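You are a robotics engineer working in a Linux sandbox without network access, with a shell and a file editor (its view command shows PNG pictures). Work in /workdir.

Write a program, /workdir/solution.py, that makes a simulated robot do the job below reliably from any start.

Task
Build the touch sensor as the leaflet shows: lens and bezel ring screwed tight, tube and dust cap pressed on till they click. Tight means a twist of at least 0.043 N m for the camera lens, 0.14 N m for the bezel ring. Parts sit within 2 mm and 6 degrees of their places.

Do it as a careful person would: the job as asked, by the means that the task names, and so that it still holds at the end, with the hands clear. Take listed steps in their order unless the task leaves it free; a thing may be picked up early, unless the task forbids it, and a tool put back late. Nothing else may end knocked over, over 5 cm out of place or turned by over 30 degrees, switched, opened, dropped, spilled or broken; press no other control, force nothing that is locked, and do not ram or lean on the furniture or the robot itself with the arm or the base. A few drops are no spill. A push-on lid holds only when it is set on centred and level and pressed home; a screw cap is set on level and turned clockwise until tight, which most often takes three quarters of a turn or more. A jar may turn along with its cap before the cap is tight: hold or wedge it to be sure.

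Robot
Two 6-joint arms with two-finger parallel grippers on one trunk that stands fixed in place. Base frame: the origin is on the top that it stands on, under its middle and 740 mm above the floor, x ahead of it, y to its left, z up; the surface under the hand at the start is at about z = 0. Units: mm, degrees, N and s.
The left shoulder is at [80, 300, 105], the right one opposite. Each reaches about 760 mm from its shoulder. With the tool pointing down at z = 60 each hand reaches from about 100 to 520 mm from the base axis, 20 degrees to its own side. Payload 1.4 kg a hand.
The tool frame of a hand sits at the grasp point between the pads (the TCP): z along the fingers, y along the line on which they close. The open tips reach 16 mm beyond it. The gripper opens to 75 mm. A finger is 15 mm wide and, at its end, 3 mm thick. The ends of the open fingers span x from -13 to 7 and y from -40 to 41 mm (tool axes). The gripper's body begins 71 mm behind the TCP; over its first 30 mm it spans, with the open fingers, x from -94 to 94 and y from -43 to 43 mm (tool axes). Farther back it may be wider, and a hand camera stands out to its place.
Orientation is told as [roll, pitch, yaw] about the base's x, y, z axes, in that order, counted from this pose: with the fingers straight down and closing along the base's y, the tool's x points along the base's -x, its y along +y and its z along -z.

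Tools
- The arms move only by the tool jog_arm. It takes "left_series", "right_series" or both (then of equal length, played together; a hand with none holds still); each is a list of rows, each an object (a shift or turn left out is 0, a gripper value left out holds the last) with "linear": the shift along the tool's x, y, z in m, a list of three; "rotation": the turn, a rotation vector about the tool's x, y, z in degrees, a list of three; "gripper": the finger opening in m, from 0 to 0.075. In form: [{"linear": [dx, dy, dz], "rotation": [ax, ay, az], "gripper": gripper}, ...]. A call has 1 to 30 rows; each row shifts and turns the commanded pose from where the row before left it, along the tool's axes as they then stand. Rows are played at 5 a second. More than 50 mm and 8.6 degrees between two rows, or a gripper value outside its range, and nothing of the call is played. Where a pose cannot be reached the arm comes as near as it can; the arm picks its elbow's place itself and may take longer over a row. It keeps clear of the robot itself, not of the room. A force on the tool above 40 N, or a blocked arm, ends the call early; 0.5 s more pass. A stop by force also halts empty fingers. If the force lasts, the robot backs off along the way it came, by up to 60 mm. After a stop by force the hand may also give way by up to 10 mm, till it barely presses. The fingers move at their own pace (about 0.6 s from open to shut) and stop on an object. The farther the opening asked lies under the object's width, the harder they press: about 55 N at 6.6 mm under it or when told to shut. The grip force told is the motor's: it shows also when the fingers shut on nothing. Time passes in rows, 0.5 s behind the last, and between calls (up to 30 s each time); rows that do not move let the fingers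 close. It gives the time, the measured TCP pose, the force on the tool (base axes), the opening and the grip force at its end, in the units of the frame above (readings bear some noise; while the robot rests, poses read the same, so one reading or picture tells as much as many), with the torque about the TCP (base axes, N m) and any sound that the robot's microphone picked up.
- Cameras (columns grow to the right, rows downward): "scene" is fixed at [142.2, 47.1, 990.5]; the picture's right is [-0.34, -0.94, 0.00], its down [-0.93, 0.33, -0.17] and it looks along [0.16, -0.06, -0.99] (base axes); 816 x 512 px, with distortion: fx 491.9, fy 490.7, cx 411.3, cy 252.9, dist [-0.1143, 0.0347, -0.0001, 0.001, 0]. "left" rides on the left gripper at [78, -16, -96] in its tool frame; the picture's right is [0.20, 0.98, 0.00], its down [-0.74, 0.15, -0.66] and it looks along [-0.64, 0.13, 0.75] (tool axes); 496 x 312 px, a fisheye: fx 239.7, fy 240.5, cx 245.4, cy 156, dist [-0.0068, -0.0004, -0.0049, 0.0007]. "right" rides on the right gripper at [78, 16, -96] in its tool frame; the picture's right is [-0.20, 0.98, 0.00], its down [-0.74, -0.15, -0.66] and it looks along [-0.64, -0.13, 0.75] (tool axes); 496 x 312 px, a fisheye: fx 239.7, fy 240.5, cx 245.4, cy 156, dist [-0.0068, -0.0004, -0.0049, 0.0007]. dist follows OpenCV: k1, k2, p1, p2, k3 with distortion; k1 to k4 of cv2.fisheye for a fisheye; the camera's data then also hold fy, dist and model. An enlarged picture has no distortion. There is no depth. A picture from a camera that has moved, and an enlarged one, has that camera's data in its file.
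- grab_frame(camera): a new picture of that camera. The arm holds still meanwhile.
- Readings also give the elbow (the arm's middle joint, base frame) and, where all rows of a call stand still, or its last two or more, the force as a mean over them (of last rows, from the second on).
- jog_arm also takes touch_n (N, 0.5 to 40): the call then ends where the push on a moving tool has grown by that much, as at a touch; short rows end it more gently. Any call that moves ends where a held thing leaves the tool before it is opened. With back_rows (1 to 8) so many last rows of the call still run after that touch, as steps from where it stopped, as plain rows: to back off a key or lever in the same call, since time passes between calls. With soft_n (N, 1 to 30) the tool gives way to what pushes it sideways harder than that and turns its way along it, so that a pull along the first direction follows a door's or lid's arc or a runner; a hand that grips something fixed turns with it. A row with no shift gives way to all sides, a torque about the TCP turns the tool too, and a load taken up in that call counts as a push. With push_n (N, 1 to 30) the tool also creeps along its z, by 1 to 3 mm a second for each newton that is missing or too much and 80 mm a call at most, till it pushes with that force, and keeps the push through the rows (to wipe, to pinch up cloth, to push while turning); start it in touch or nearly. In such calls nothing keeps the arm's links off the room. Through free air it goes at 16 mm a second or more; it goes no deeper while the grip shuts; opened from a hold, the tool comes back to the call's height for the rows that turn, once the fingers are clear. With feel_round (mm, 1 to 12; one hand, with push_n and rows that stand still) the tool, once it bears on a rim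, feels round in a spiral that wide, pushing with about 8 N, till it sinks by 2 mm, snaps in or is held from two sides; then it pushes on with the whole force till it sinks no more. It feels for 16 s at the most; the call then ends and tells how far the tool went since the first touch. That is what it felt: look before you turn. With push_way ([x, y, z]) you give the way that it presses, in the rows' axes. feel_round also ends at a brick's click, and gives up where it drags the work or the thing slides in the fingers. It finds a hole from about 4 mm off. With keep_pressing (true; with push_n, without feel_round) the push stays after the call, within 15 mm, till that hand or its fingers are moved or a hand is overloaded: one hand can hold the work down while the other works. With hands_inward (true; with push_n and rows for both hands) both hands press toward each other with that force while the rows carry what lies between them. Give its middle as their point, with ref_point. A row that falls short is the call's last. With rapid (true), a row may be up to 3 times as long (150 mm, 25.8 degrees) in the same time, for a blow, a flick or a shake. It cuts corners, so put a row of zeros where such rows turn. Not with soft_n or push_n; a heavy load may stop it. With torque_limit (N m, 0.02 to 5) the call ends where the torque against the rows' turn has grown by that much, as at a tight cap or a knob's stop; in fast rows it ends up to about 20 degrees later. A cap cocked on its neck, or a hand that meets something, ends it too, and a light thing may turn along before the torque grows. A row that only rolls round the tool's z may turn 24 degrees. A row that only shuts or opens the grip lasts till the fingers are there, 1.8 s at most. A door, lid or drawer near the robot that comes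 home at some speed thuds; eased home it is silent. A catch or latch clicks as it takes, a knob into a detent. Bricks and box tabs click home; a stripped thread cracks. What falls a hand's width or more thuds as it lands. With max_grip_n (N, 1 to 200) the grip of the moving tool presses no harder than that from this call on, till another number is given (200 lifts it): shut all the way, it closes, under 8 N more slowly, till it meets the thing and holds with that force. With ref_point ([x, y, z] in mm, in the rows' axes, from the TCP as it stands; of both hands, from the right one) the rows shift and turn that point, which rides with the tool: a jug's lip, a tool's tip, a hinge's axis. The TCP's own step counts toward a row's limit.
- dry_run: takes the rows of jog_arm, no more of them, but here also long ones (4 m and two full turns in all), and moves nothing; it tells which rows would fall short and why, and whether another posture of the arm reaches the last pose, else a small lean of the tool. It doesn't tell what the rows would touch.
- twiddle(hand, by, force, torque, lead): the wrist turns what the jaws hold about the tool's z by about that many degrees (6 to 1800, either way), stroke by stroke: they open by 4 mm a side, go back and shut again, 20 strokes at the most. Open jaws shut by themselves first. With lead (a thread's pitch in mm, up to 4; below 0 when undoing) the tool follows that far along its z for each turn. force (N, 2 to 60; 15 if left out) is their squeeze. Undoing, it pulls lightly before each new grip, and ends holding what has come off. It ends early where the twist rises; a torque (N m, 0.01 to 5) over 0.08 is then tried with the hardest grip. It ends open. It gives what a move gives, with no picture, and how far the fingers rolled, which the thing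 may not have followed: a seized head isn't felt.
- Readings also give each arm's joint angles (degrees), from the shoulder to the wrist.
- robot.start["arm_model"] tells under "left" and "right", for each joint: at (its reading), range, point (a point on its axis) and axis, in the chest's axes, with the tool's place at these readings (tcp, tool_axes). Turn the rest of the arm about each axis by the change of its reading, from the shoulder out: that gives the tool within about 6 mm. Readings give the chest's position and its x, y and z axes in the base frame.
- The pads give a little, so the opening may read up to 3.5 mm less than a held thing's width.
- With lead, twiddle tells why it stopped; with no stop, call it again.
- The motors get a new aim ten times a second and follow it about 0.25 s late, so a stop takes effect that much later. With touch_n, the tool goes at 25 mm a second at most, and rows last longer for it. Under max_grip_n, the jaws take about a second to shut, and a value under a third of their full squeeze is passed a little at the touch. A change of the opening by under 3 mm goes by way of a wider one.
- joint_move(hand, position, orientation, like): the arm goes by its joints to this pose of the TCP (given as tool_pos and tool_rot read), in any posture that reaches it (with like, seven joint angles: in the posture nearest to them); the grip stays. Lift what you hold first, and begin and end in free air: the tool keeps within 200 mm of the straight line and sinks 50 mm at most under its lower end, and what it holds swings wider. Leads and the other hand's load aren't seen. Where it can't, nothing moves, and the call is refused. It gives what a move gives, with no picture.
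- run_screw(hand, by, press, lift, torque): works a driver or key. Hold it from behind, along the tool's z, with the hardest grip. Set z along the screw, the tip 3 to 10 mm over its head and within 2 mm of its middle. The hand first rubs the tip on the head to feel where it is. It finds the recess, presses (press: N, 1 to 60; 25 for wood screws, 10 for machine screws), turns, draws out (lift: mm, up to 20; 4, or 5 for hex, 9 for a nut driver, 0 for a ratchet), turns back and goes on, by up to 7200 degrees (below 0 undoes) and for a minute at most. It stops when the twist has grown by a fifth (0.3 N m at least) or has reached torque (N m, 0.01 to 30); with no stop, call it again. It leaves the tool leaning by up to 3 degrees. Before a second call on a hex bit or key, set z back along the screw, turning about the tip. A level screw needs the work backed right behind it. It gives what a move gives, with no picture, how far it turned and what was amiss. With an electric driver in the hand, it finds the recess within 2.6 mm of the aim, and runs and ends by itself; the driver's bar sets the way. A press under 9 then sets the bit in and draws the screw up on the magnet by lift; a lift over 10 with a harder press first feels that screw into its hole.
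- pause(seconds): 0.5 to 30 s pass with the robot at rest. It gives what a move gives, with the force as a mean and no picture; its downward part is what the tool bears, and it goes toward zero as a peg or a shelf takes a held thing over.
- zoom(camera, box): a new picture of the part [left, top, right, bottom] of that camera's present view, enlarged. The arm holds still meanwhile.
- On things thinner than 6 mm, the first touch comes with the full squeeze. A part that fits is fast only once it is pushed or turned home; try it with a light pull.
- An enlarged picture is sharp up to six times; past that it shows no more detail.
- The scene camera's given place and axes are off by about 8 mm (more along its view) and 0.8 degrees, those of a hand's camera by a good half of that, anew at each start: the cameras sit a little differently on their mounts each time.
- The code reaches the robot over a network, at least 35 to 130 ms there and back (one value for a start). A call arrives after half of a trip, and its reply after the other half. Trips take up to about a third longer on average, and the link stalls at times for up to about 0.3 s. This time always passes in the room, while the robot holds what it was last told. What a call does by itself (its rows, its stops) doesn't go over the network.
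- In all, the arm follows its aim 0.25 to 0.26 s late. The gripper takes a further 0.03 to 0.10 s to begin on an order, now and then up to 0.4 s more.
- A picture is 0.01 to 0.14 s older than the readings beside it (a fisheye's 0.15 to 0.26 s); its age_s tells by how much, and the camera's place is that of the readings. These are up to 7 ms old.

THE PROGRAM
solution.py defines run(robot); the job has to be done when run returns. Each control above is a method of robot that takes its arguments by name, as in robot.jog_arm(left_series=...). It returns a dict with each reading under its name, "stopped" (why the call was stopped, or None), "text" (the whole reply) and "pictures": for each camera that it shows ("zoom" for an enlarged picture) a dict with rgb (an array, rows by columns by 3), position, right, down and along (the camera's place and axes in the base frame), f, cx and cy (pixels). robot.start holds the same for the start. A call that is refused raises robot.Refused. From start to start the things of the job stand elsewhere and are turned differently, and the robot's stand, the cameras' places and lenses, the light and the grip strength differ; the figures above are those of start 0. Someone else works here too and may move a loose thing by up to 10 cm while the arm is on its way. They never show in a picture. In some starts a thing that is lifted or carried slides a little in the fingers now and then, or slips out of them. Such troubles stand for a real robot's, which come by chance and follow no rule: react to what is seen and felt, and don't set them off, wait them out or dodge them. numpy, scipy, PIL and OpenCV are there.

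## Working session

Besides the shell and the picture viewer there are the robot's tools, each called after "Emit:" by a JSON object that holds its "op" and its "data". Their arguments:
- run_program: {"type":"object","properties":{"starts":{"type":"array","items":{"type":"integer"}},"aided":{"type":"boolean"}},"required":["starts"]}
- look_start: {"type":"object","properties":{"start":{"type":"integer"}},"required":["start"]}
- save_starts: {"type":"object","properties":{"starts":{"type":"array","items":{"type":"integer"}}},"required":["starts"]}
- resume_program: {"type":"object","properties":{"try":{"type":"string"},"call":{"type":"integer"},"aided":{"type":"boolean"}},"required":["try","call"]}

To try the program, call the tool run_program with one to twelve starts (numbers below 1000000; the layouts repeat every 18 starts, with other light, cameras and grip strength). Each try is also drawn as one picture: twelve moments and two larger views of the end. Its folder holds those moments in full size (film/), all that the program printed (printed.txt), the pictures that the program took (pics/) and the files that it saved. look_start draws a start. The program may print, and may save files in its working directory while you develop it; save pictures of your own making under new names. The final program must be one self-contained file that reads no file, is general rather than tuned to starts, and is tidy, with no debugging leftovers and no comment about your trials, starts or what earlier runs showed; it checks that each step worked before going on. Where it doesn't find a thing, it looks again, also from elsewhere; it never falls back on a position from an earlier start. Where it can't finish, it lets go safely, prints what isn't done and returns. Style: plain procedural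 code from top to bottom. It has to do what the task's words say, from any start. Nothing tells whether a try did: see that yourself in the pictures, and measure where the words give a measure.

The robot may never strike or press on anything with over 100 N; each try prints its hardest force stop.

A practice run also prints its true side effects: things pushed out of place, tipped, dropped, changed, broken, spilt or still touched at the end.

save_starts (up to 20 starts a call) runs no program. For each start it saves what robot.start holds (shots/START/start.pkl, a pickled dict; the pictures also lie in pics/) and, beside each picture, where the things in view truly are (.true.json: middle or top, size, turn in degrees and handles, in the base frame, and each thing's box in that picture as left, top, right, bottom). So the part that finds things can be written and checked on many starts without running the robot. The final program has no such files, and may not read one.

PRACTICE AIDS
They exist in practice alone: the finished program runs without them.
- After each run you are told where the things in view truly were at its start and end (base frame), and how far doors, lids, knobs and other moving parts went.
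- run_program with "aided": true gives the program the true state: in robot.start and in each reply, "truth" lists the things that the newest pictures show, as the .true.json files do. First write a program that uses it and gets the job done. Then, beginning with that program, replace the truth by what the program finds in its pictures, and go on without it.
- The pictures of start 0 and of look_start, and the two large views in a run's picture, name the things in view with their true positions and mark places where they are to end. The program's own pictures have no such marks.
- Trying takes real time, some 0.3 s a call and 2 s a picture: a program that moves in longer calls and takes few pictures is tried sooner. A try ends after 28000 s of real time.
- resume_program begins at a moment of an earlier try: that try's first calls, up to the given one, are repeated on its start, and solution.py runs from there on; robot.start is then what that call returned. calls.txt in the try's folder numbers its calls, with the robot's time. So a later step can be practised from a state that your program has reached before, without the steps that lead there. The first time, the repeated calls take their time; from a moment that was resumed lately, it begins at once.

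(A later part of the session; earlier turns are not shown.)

Emit:
{"op": "run_program", "data": {"starts": [3012,3013,3014,3015,3016,3017,41235,77780,123461,500003,654334,987659]}}

```text
start 3012: the program ran to its end; ended at 886 s after 698 calls; force stops 0; side effects: none; picture: runs/031_start3012/film.png
truly, at the start (base frame, mm): sensor foot middle [228.0, 28.0, 15.0], turned 104.0 degrees; camera board middle [268.0, 204.0, 8.0], turned 98.0 degrees; light ring middle [159.0, 183.0, 7.0], turned 59.0 degrees; acrylic disc middle [327.0, 133.0, 7.0], turned -17.0 degrees; gel dome middle [433.0, -25.0, 11.0], turned -92.0 degrees; camera lens middle [377.0, 291.0, 10.0], turned -94.0 degrees; sensor tube middle [340.0, 48.0, 24.0], turned -104.0 degrees; bezel ring middle [299.0, -164.0, 17.0], turned -103.0 degrees; dust cap middle [287.0, -261.0, 11.0], turned -16.0 degrees; lens holder middle [255.0, 305.0, 6.0], turned -90.0 degrees; second sensor tote middle [560.0, -360.0, 38.0], turned -90.0 degrees; leaflet middle [601.0, 39.0, 133.0], turned -95.0 degrees; first sensor tote middle [560.0, 560.0, 38.0], turned -90.0 degrees
truly, at the end (base frame, mm): sensor foot middle [227.0, 28.0, 15.0], turned 98.0 degrees; camera board middle [227.0, 28.0, 30.0], turned 98.0 degrees; acrylic disc middle [227.0, 28.0, 71.0], turned -48.0 degrees; gel dome middle [227.0, 28.0, 83.0], turned -160.0 degrees; camera lens middle [227.0, 28.0, 41.0], turned -157.0 degrees; sensor tube middle [227.0, 28.0, 36.0], turned -127.0 degrees; bezel ring middle [227.0, 28.0, 70.0], turned -15.0 degrees; dust cap middle [227.0, 28.0, 89.0], turned 32.0 degrees; lens holder middle [255.0, 305.0, 6.0], turned -90.0 degrees; first sensor tote middle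 [560.0, 560.0, 38.0], turned -90.0 degrees; grease tin middle [255.0, -945.0, 18.0], turned -80.0 degrees
The touch sensor is built.

start 3013: the program ran to its end; ended at 1029 s after 860 calls; force stops 0; side effects: none; picture: runs/031_start3013/film.png
truly, at the start (base frame, mm): sensor foot middle [228.0, 92.0, 15.0], turned 178.0 degrees; camera board middle [208.0, -312.0, 8.0], turned -152.0 degrees; light ring middle [235.0, -179.0, 7.0], turned -20.0 degrees; acrylic disc middle [328.0, 16.0, 7.0], turned -91.0 degrees; gel dome middle [65.0, 164.0, 11.0], turned -4.0 degrees; camera lens middle [94.0, 95.0, 10.0], turned -33.0 degrees; sensor tube middle [8.0, -99.0, 24.0], turned 69.0 degrees; bezel ring middle [-39.0, 198.0, 17.0], turned -19.0 degrees; dust cap middle [284.0, 196.0, 11.0], turned -131.0 degrees; lens holder middle [145.0, -105.0, 6.0], turned 90.0 degrees
truly, at the end (base frame, mm): sensor foot middle [228.0, 92.0, 15.0], turned 178.0 degrees; light ring middle [228.0, 92.0, 62.0], turned 33.0 degrees; acrylic disc middle [228.0, 92.0, 71.0], turned -111.0 degrees; camera lens middle [228.0, 92.0, 41.0], turned -3.0 degrees; sensor tube middle [228.0, 92.0, 36.0], turned -35.0 degrees; bezel ring middle [228.0, 92.0, 70.0], turned 111.0 degrees; dust cap middle [228.0, 92.0, 89.0], turned -157.0 degrees; second sensor tote middle [-160.0, 560.0, 38.0], turned 90.0 degrees; first sensor tote middle [-160.0, -360.0, 38.0], turned 90.0 degrees; lens holder middle [145.0, -105.0, 6.0], turned 90.0 degrees
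disc: the disc is no longer where it was seen
The touch sensor is built.

start 3014: the program ran to its end; ended at 821 s after 674 calls; force stops 0; side effects: none; picture: runs/031_start3014/film.png
truly, at the start (base frame, mm): sensor foot middle [159.0, 16.0, 15.0], turned -4.0 degrees; camera board middle [213.0, -154.0, 8.0], turned -108.0 degrees; light ring middle [354.0, 266.0, 7.0], turned 75.0 degrees; acrylic disc middle [269.0, -91.0, 7.0], turned 32.0 degrees; gel dome middle [287.0, -346.0, 11.0], turned -78.0 degrees; camera lens middle [294.0, 34.0, 10.0], turned -107.0 degrees; sensor tube middle [145.0, 239.0, 24.0], turned -74.0 degrees; bezel ring middle [373.0, 11.0, 17.0], turned 100.0 degrees; dust cap middle [332.0, -254.0, 11.0], turned -173.0 degrees; lens holder middle [255.0, 205.0, 6.0], turned -90.0 degrees; first sensor tote middle [560.0, 460.0, 38.0], turned -90.0 degrees; second sensor tote middle [560.0, -460.0, 38.0], turned -90.0 degrees; leaflet middle [593.0, -12.0, 133.0], turned -99.0 degrees
truly, at the end (base frame, mm): sensor foot middle [159.0, 16.0, 15.0], turned -4.0 degrees; light ring middle [159.0, 16.0, 62.0], turned 40.0 degrees; camera lens middle [159.0, 16.0, 41.0], turned -146.0 degrees; sensor tube middle [159.0, 16.0, 36.0], turned -143.0 degrees; bezel ring middle [159.0, 16.0, 70.0], turned 105.0 degrees; dust cap middle [159.0, 16.0, 89.0], turned -125.0 degrees; lens holder middle [255.0, 205.0, 6.0], turned -90.0 degrees; second sensor tote middle [560.0, -460.0, 38.0], turned -90.0 degrees; first sensor tote middle [560.0, 460.0, 38.0], turned -90.0 degrees
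The touch sensor is built.

start 3015: the program ran to its end; ended at 938 s after 767 calls; force stops 0; side effects: none; picture: runs/031_start3015/film.png
truly, at the start (base frame, mm): sensor foot middle [297.0, 49.0, 15.0], turned 74.0 degrees; camera board middle [138.0, 195.0, 8.0], turned -19.0 degrees; light ring middle [342.0, 179.0, 7.0], turned -158.0 degrees; acrylic disc middle [189.0, -228.0, 7.0], turned -132.0 degrees; gel dome middle [194.0, -146.0, 11.0], turned 141.0 degrees; camera lens middle [198.0, 115.0, 10.0], turned 10.0 degrees; sensor tube middle [409.0, -7.0, 24.0], turned -62.0 degrees; bezel ring middle [338.0, -196.0, 17.0], turned 157.0 degrees; dust cap middle [328.0, -100.0, 11.0], turned -163.0 degrees; lens holder middle [255.0, 205.0, 6.0], turned -90.0 degrees; first sensor tote middle [560.0, 460.0, 38.0], turned -90.0 degrees; second sensor tote middle [560.0, -460.0, 38.0], turned -90.0 degrees; leaflet middle [619.0, -30.0, 133.0], turned -92.0 degrees
truly, at the end (base frame, mm): sensor foot middle [231.0, -13.0, 15.0], turned 58.0 degrees; light ring middle [232.0, -13.0, 62.0], turned 163.0 degrees; sensor tube middle [231.0, -13.0, 36.0], turned -103.0 degrees; bezel ring middle [231.0, -13.0, 70.0], turned -160.0 degrees; dust cap middle [231.0, -13.0, 89.0], turned -140.0 degrees; lens holder middle [255.0, 205.0, 6.0], turned -90.0 degrees; second sensor tote middle [560.0, -460.0, 38.0], turned -90.0 degrees; first sensor tote middle [560.0, 460.0, 38.0], turned -90.0 degrees
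The touch sensor is built.

start 3016: the program ran to its end; ended at 817 s after 674 calls; force stops 0; side effects: none; picture: runs/031_start3016/film.png
truly, at the start (base frame, mm): sensor foot middle [209.0, 67.0, 15.0], turned -171.0 degrees; camera board middle [436.0, -53.0, 8.0], turned -37.0 degrees; light ring middle [346.0, 412.0, 7.0], turned 71.0 degrees; acrylic disc middle [290.0, 245.0, 7.0], turned 112.0 degrees; gel dome middle [149.0, -66.0, 11.0], turned -82.0 degrees; camera lens middle [315.0, 156.0, 10.0], turned 40.0 degrees; sensor tube middle [382.0, 66.0, 24.0], turned -150.0 degrees; bezel ring middle [198.0, -172.0, 17.0], turned -163.0 degrees; dust cap middle [282.0, -51.0, 11.0], turned -55.0 degrees; lens holder middle [255.0, 305.0, 6.0], turned -90.0 degrees; second sensor tote middle [560.0, -360.0, 38.0], turned -90.0 degrees; leaflet middle [587.0, 42.0, 133.0], turned -95.0 degrees; first sensor tote middle [560.0, 560.0, 38.0], turned -90.0 degrees
truly, at the end (base frame, mm): sensor foot middle [210.0, 67.0, 15.0], turned -171.0 degrees; camera board middle [210.0, 67.0, 30.0], turned -172.0 degrees; light ring middle [209.0, 67.0, 62.0], turned -84.0 degrees; acrylic disc middle [209.0, 67.0, 71.0], turned 68.0 degrees; camera lens middle [210.0, 67.0, 41.0], turned 12.0 degrees; sensor tube middle [210.0, 67.0, 36.0], turned -127.0 degrees; bezel ring middle [210.0, 67.0, 70.0], turned 109.0 degrees; dust cap middle [210.0, 67.0, 89.0], turned -25.0 degrees; lens holder middle [255.0, 305.0, 6.0], turned -90.0 degrees; first sensor tote middle [560.0, 560.0, 38.0], turned -90.0 degrees
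The touch sensor is built.

start 3017: the program ran to its end; ended at 1000 s after 806 calls; force stops 0; side effects: none; picture: runs/031_start3017/film.png
truly, at the start (base frame, mm): sensor foot middle [428.0, 105.0, 15.0], turned 125.0 degrees; camera board middle [152.0, 147.0, 8.0], turned 162.0 degrees; light ring middle [392.0, 316.0, 7.0], turned 146.0 degrees; acrylic disc middle [176.0, 69.0, 7.0], turned 21.0 degrees; gel dome middle [196.0, -85.0, 11.0], turned 89.0 degrees; camera lens middle [252.0, 486.0, 10.0], turned 60.0 degrees; sensor tube middle [260.0, 155.0, 24.0], turned 92.0 degrees; bezel ring middle [431.0, -136.0, 17.0], turned -69.0 degrees; dust cap middle [220.0, -204.0, 11.0], turned 66.0 degrees; lens holder middle [255.0, 305.0, 6.0], turned -90.0 degrees; second sensor tote middle [560.0, -360.0, 38.0], turned -90.0 degrees; leaflet middle [611.0, 52.0, 133.0], turned -89.0 degrees; first sensor tote middle [560.0, 560.0, 38.0], turned -90.0 degrees
truly, at the end (base frame, mm): sensor foot middle [364.0, 176.0, 15.0], turned -165.0 degrees; light ring middle [364.0, 175.0, 62.0], turned 122.0 degrees; acrylic disc middle [364.0, 176.0, 71.0], turned 59.0 degrees; gel dome middle [364.0, 176.0, 83.0], turned 136.0 degrees; sensor tube middle [364.0, 176.0, 36.0], turned 104.0 degrees; bezel ring middle [364.0, 176.0, 70.0], turned 13.0 degrees; dust cap middle [364.0, 176.0, 89.0], turned 121.0 degrees; lens holder middle [255.0, 305.0, 6.0], turned -90.0 degrees; grease tin middle [255.0, -945.0, 18.0], turned -80.0 degrees
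bezel: the bezel has slipped out
The touch sensor is built.

start 41235: the program ran to its end; ended at 880 s after 698 calls; force stops 0; side effects: none; picture: runs/031_start41235/film.png
truly, at the start (base frame, mm): sensor foot middle [306.0, -64.0, 15.0], turned -100.0 degrees; camera board middle [164.0, -125.0, 8.0], turned -96.0 degrees; light ring middle [443.0, -13.0, 7.0], turned -179.0 degrees; acrylic disc middle [356.0, 77.0, 7.0], turned 51.0 degrees; gel dome middle [309.0, -194.0, 11.0], turned 100.0 degrees; camera lens middle [228.0, 251.0, 10.0], turned 106.0 degrees; sensor tube middle [126.0, 25.0, 24.0], turned 72.0 degrees; bezel ring middle [409.0, -194.0, 17.0], turned -43.0 degrees; dust cap middle [203.0, -248.0, 11.0], turned 72.0 degrees; first sensor tote middle [560.0, 360.0, 38.0], turned -90.0 degrees; lens holder middle [255.0, 105.0, 6.0], turned -90.0 degrees; leaflet middle [651.0, -93.0, 133.0], turned -93.0 degrees; second sensor tote middle [560.0, -560.0, 38.0], turned -90.0 degrees
truly, at the end (base frame, mm): sensor foot middle [306.0, -64.0, 15.0], turned -101.0 degrees; light ring middle [306.0, -64.0, 62.0], turned 82.0 degrees; acrylic disc middle [305.0, -64.0, 71.0], turned 148.0 degrees; camera lens middle [306.0, -64.0, 41.0], turned 35.0 degrees; sensor tube middle [306.0, -64.0, 36.0], turned 33.0 degrees; bezel ring middle [306.0, -64.0, 70.0], turned -45.0 degrees; dust cap middle [306.0, -64.0, 89.0], turned 111.0 degrees; lens holder middle [255.0, 105.0, 6.0], turned -90.0 degrees
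The touch sensor is built.

start 77780: the program ran to its end; ended at 1015 s after 820 calls; force stops 0; side effects: none; picture: runs/031_start77780/film.png
truly, at the start (base frame, mm): sensor foot middle [279.0, -73.0, 15.0], turned 133.0 degrees; camera board middle [355.0, 224.0, 8.0], turned 32.0 degrees; light ring middle [80.0, 119.0, 7.0], turned -59.0 degrees; acrylic disc middle [332.0, 125.0, 7.0], turned -43.0 degrees; gel dome middle [242.0, -243.0, 11.0], turned -15.0 degrees; camera lens middle [271.0, 155.0, 10.0], turned 154.0 degrees; sensor tube middle [152.0, -138.0, 24.0], turned 105.0 degrees; bezel ring middle [197.0, 68.0, 17.0], turned -1.0 degrees; dust cap middle [231.0, -431.0, 11.0], turned 1.0 degrees; first sensor tote middle [510.0, 410.0, 38.0], turned -90.0 degrees; lens holder middle [205.0, 155.0, 6.0], turned -90.0 degrees; second sensor tote middle [510.0, -510.0, 38.0], turned -90.0 degrees; leaflet middle [522.0, -32.0, 133.0], turned -91.0 degrees
truly, at the end (base frame, mm): sensor foot middle [279.0, -73.0, 15.0], turned 133.0 degrees; light ring middle [279.0, -73.0, 62.0], turned -177.0 degrees; acrylic disc middle [279.0, -73.0, 71.0], turned -161.0 degrees; gel dome middle [280.0, -73.0, 83.0], turned 13.0 degrees; camera lens middle [279.0, -73.0, 41.0], turned -121.0 degrees; sensor tube middle [279.0, -73.0, 36.0], turned 151.0 degrees; bezel ring middle [279.0, -73.0, 70.0], turned 21.0 degrees; dust cap middle [279.0, -73.0, 89.0], turned 145.0 degrees; second sensor tote middle [510.0, -510.0, 38.0], turned -90.0 degrees; first sensor tote middle [510.0, 410.0, 38.0], turned -90.0 degrees; lens holder middle [205.0, 155.0, 6.0], turned -90.0 degrees
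The touch sensor is built.

start 123461: the program ran to its end; ended at 1044 s after 912 calls; force stops 0; side effects: none; picture: runs/031_start123461/film.png
truly, at the start (base frame, mm): sensor foot middle [236.0, -153.0, 15.0], turned -80.0 degrees; camera board middle [159.0, -286.0, 8.0], turned 102.0 degrees; light ring middle [170.0, 224.0, 7.0], turned -169.0 degrees; acrylic disc middle [282.0, -307.0, 7.0], turned -57.0 degrees; gel dome middle [158.0, -425.0, 11.0], turned -168.0 degrees; camera lens middle [160.0, -2.0, 10.0], turned -153.0 degrees; sensor tube middle [23.0, -154.0, 24.0], turned -162.0 degrees; bezel ring middle [289.0, -457.0, 17.0], turned 50.0 degrees; dust cap middle [361.0, -73.0, 11.0], turned 42.0 degrees; first sensor tote middle [510.0, 310.0, 38.0], turned -90.0 degrees; leaflet middle [592.0, -233.0, 133.0], turned -89.0 degrees; lens holder middle [205.0, 55.0, 6.0], turned -90.0 degrees; second sensor tote middle [510.0, -610.0, 38.0], turned -90.0 degrees
truly, at the end (base frame, mm): sensor foot middle [236.0, -153.0, 15.0], turned -81.0 degrees; light ring middle [236.0, -153.0, 62.0], turned 40.0 degrees; sensor tube middle [236.0, -153.0, 36.0], turned 163.0 degrees; bezel ring middle [236.0, -153.0, 70.0], turned -172.0 degrees; dust cap middle [236.0, -153.0, 89.0], turned 106.0 degrees; second sensor tote middle [510.0, -610.0, 38.0], turned -90.0 degrees; first sensor tote middle [510.0, 310.0, 38.0], turned -90.0 degrees
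board: the board is no longer where it was seen
The touch sensor is built.

start 500003: the program ran to its end; ended at 982 s after 856 calls; force stops 0; side effects: none; picture: runs/031_start500003/film.png
truly, at the start (base frame, mm): sensor foot middle [236.0, -153.0, 15.0], turned -80.0 degrees; light ring middle [170.0, 224.0, 7.0], turned -169.0 degrees; acrylic disc middle [282.0, -307.0, 7.0], turned -57.0 degrees; gel dome middle [158.0, -425.0, 11.0], turned -168.0 degrees; camera lens middle [160.0, -2.0, 10.0], turned -153.0 degrees; sensor tube middle [23.0, -154.0, 24.0], turned -162.0 degrees; bezel ring middle [289.0, -457.0, 17.0], turned 50.0 degrees; dust cap middle [361.0, -73.0, 11.0], turned 42.0 degrees; first sensor tote middle [510.0, 310.0, 38.0], turned -90.0 degrees; leaflet middle [592.0, -233.0, 133.0], turned -89.0 degrees; lens holder middle [205.0, 55.0, 6.0], turned -90.0 degrees; second sensor tote middle [510.0, -610.0, 38.0], turned -90.0 degrees
truly, at the end (base frame, mm): sensor foot middle [236.0, -153.0, 15.0], turned -81.0 degrees; light ring middle [236.0, -153.0, 62.0], turned 82.0 degrees; sensor tube middle [236.0, -153.0, 36.0], turned 163.0 degrees; bezel ring middle [236.0, -153.0, 70.0], turned -173.0 degrees; dust cap middle [236.0, -153.0, 89.0], turned 30.0 degrees; second sensor tote middle [510.0, -610.0, 38.0], turned -90.0 degrees; first sensor tote middle [510.0, 310.0, 38.0], turned -90.0 degrees
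The touch sensor is built.

start 654334: the program ran to its end; ended at 1078 s after 1144 calls; force stops 0; side effects: none; picture: runs/031_start654334/film.png
truly, at the start (base frame, mm): sensor foot middle [268.0, 55.0, 15.0], turned 12.0 degrees; light ring middle [382.0, 351.0, 7.0], turned 50.0 degrees; acrylic disc middle [158.0, 112.0, 7.0], turned -51.0 degrees; gel dome middle [156.0, -36.0, 11.0], turned 86.0 degrees; camera lens middle [188.0, 329.0, 10.0], turned -112.0 degrees; sensor tube middle [293.0, 215.0, 24.0], turned 67.0 degrees; bezel ring middle [230.0, -74.0, 17.0], turned 176.0 degrees; dust cap middle [187.0, -194.0, 11.0], turned 137.0 degrees; lens holder middle [255.0, 305.0, 6.0], turned -90.0 degrees; second sensor tote middle [560.0, -360.0, 38.0], turned -90.0 degrees; leaflet middle [563.0, 128.0, 133.0], turned -94.0 degrees; first sensor tote middle [560.0, 560.0, 38.0], turned -90.0 degrees
truly, at the end (base frame, mm): sensor foot middle [268.0, 55.0, 15.0], turned 11.0 degrees; camera board middle [269.0, 55.0, 30.0], turned 12.0 degrees; light ring middle [268.0, 55.0, 62.0], turned 94.0 degrees; camera lens middle [269.0, 55.0, 41.0], turned 138.0 degrees; sensor tube middle [268.0, 55.0, 36.0], turned 37.0 degrees; bezel ring middle [268.0, 55.0, 70.0], turned -166.0 degrees; dust cap middle [268.0, 55.0, 89.0], turned -92.0 degrees; lens holder middle [255.0, 305.0, 6.0], turned -90.0 degrees; first sensor tote middle [560.0, 560.0, 38.0], turned -90.0 degrees
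board: the board has slipped out
board: the board is no longer where it was seen
board: the board is no longer where it was seen
The touch sensor is built.

start 987659: the program ran to its end; ended at 982 s after 872 calls; force stops 0; side effects: none; picture: runs/031_start987659/film.png
truly, at the start (base frame, mm): sensor foot middle [236.0, -153.0, 15.0], turned -80.0 degrees; light ring middle [170.0, 224.0, 7.0], turned -169.0 degrees; acrylic disc middle [282.0, -307.0, 7.0], turned -57.0 degrees; gel dome middle [158.0, -425.0, 11.0], turned -168.0 degrees; camera lens middle [160.0, -2.0, 10.0], turned -153.0 degrees; sensor tube middle [23.0, -154.0, 24.0], turned -162.0 degrees; bezel ring middle [289.0, -457.0, 17.0], turned 50.0 degrees; dust cap middle [361.0, -73.0, 11.0], turned 42.0 degrees; first sensor tote middle [510.0, 310.0, 38.0], turned -90.0 degrees; leaflet middle [592.0, -233.0, 133.0], turned -89.0 degrees; lens holder middle [205.0, 55.0, 6.0], turned -90.0 degrees; second sensor tote middle [510.0, -610.0, 38.0], turned -90.0 degrees
truly, at the end (base frame, mm): sensor foot middle [237.0, -153.0, 15.0], turned -82.0 degrees; light ring middle [237.0, -153.0, 62.0], turned 83.0 degrees; sensor tube middle [237.0, -153.0, 36.0], turned 161.0 degrees; bezel ring middle [237.0, -153.0, 70.0], turned -178.0 degrees; dust cap middle [237.0, -153.0, 89.0], turned 29.0 degrees; second sensor tote middle [510.0, -610.0, 38.0], turned -90.0 degrees; first sensor tote middle [510.0, 310.0, 38.0], turned -90.0 degrees
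bezel: the bezel has slipped out
The touch sensor is built.
```

```bash
cd /workdir && python - <<'E'
import glob
from PIL import Image, ImageDraw
for run in ('030','031'):
    ds=sorted(glob.glob(f'runs/{run}_start*'))
    W,H=490,308
    M=Image.new('RGB',(4*W,3*H))
    for i,d in enumerate(ds):
        im=Image.open(sorted(glob.glob(d+'/film/*.png'))[-1]).convert('RGB').resize((W,H),Image.LANCZOS)
        ImageDraw.Draw(im).text((5,H-14),d.split('_')[1],fill=(255,255,0))
        M.paste(im,(i%4*W,i//4*H))
    M.save(f'pics/ends_{run}.png')
E
cmp solution.py runs/031_start3012/solution.py && echo same; grep -n -E "open\(|truth|trace\(|import " solution.py
```

```text
same
5:import time
6:from contextlib import suppress
7:from types import SimpleNamespace
9:import cv2
10:import numpy as np
30:    sine, cosine = np.linalg.norm(skew), (np.trace(matrix) - 1) / 2
```

View /workdir/pics/ends_030.png

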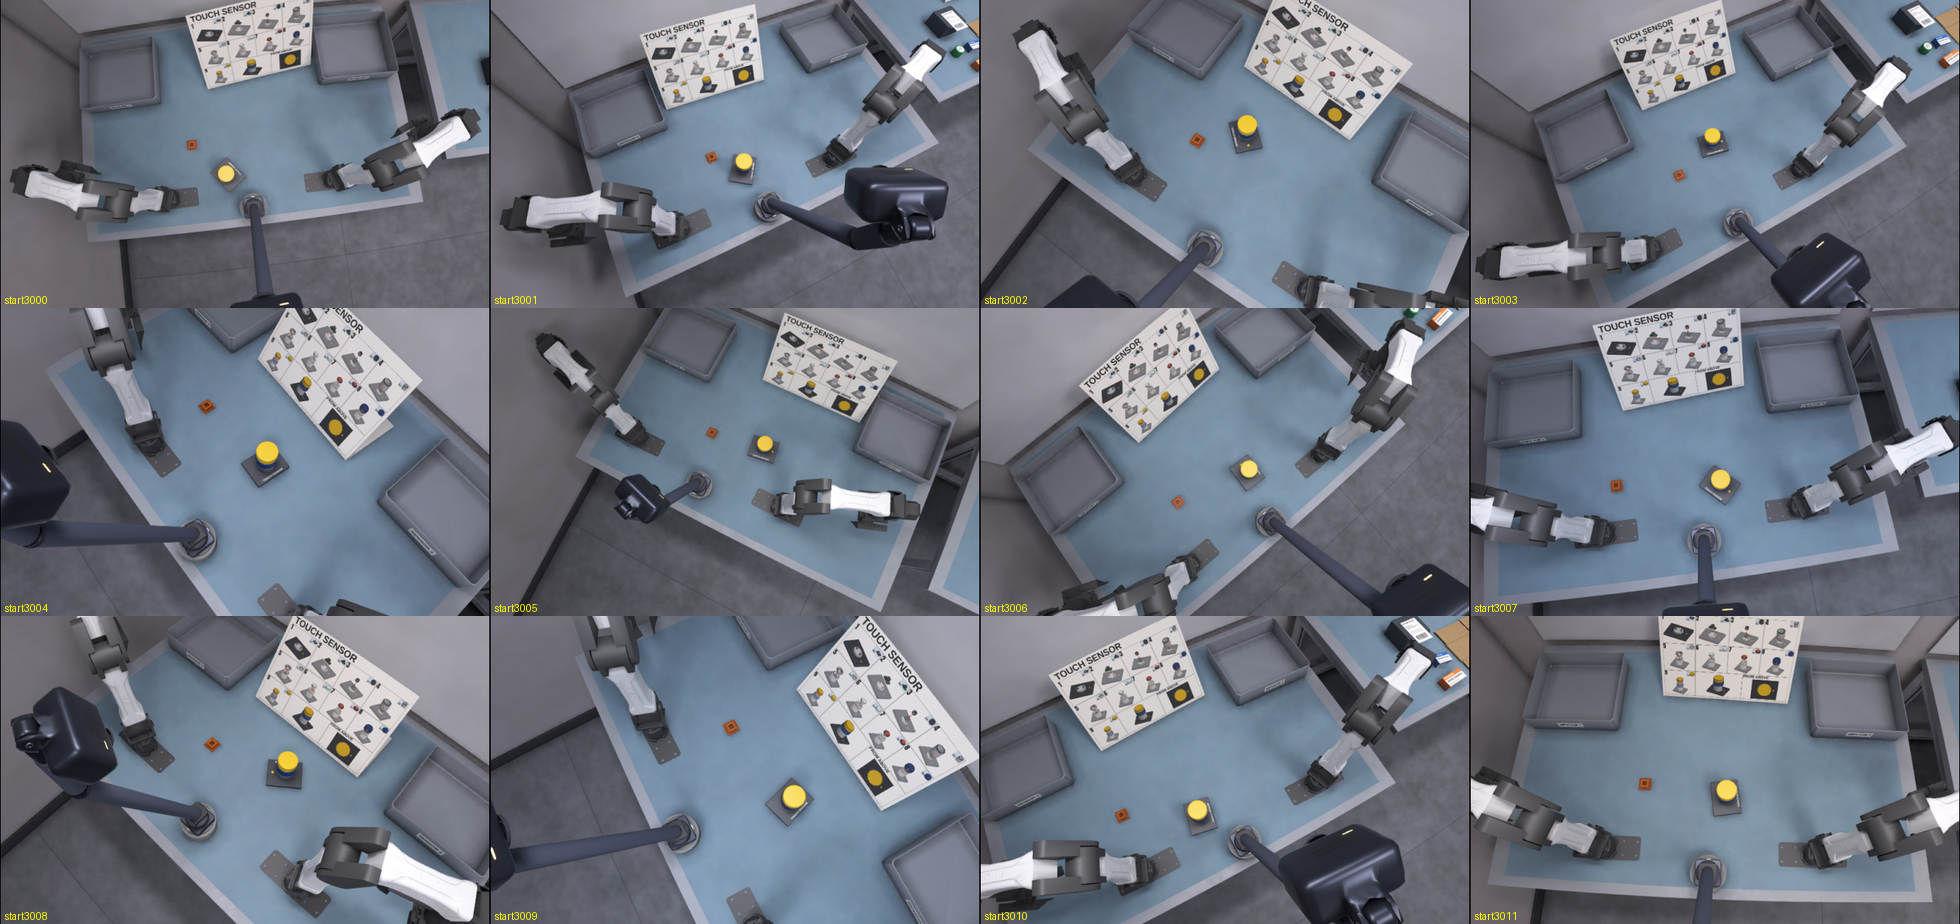

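View /workdir/pics/ends_031.png

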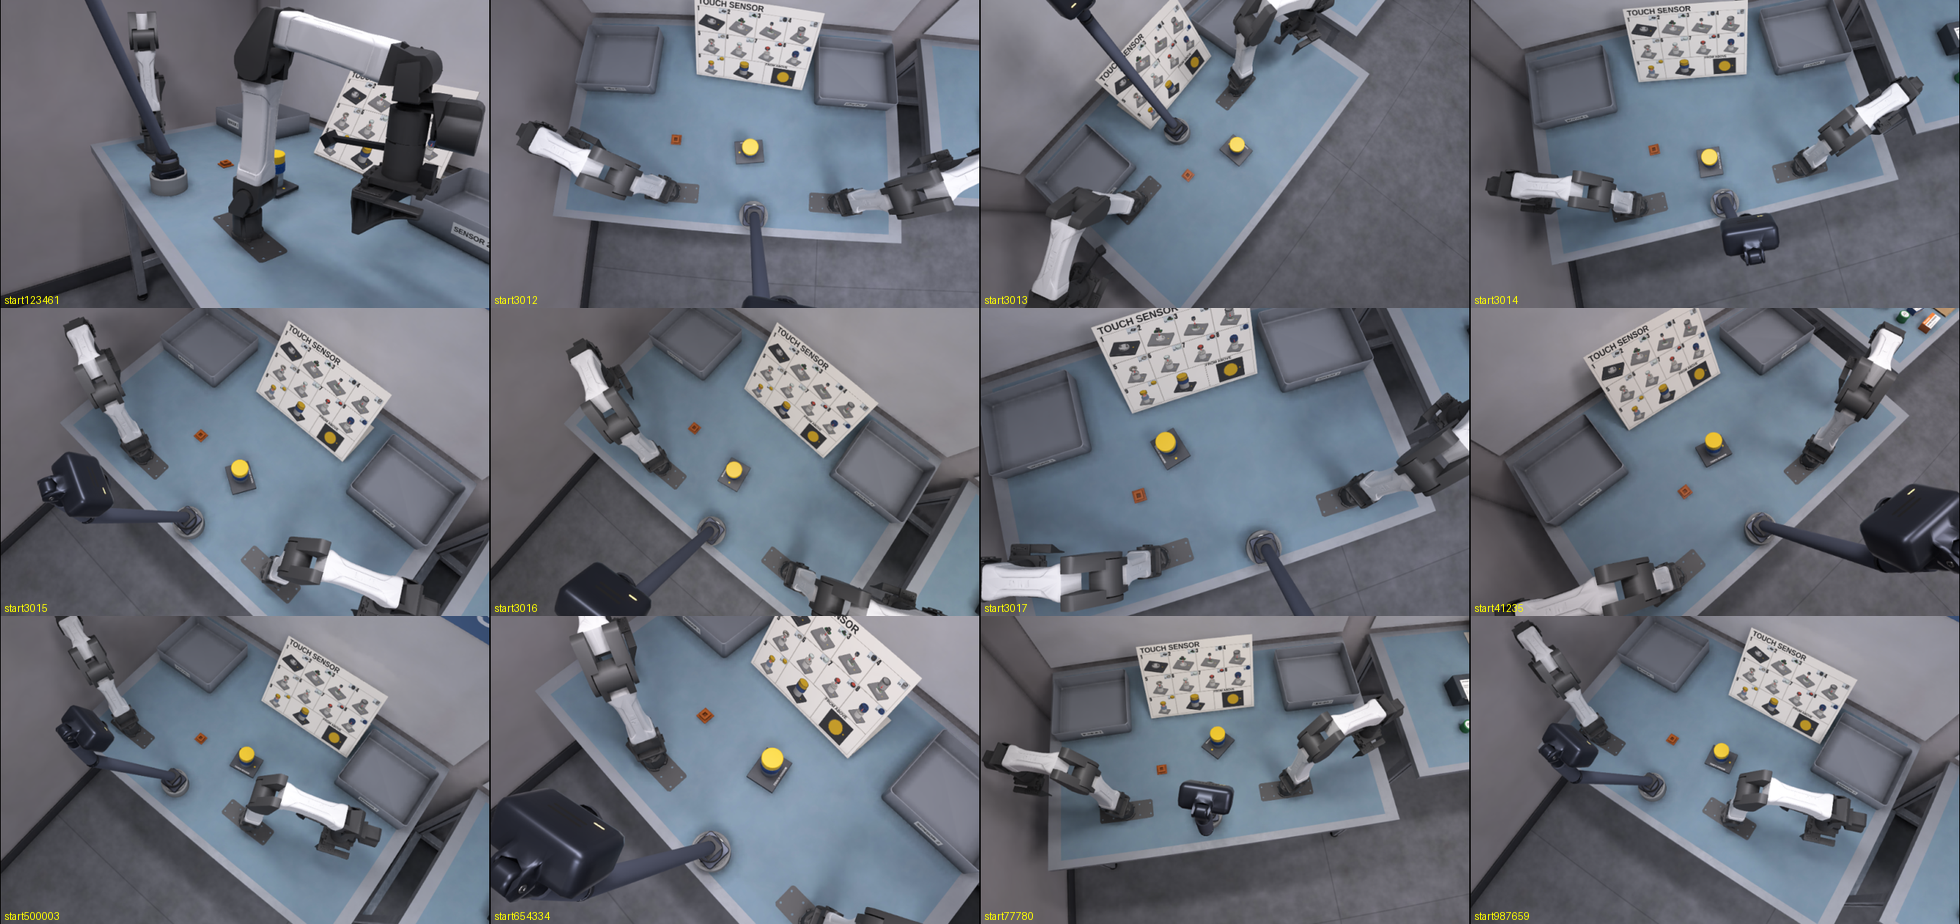

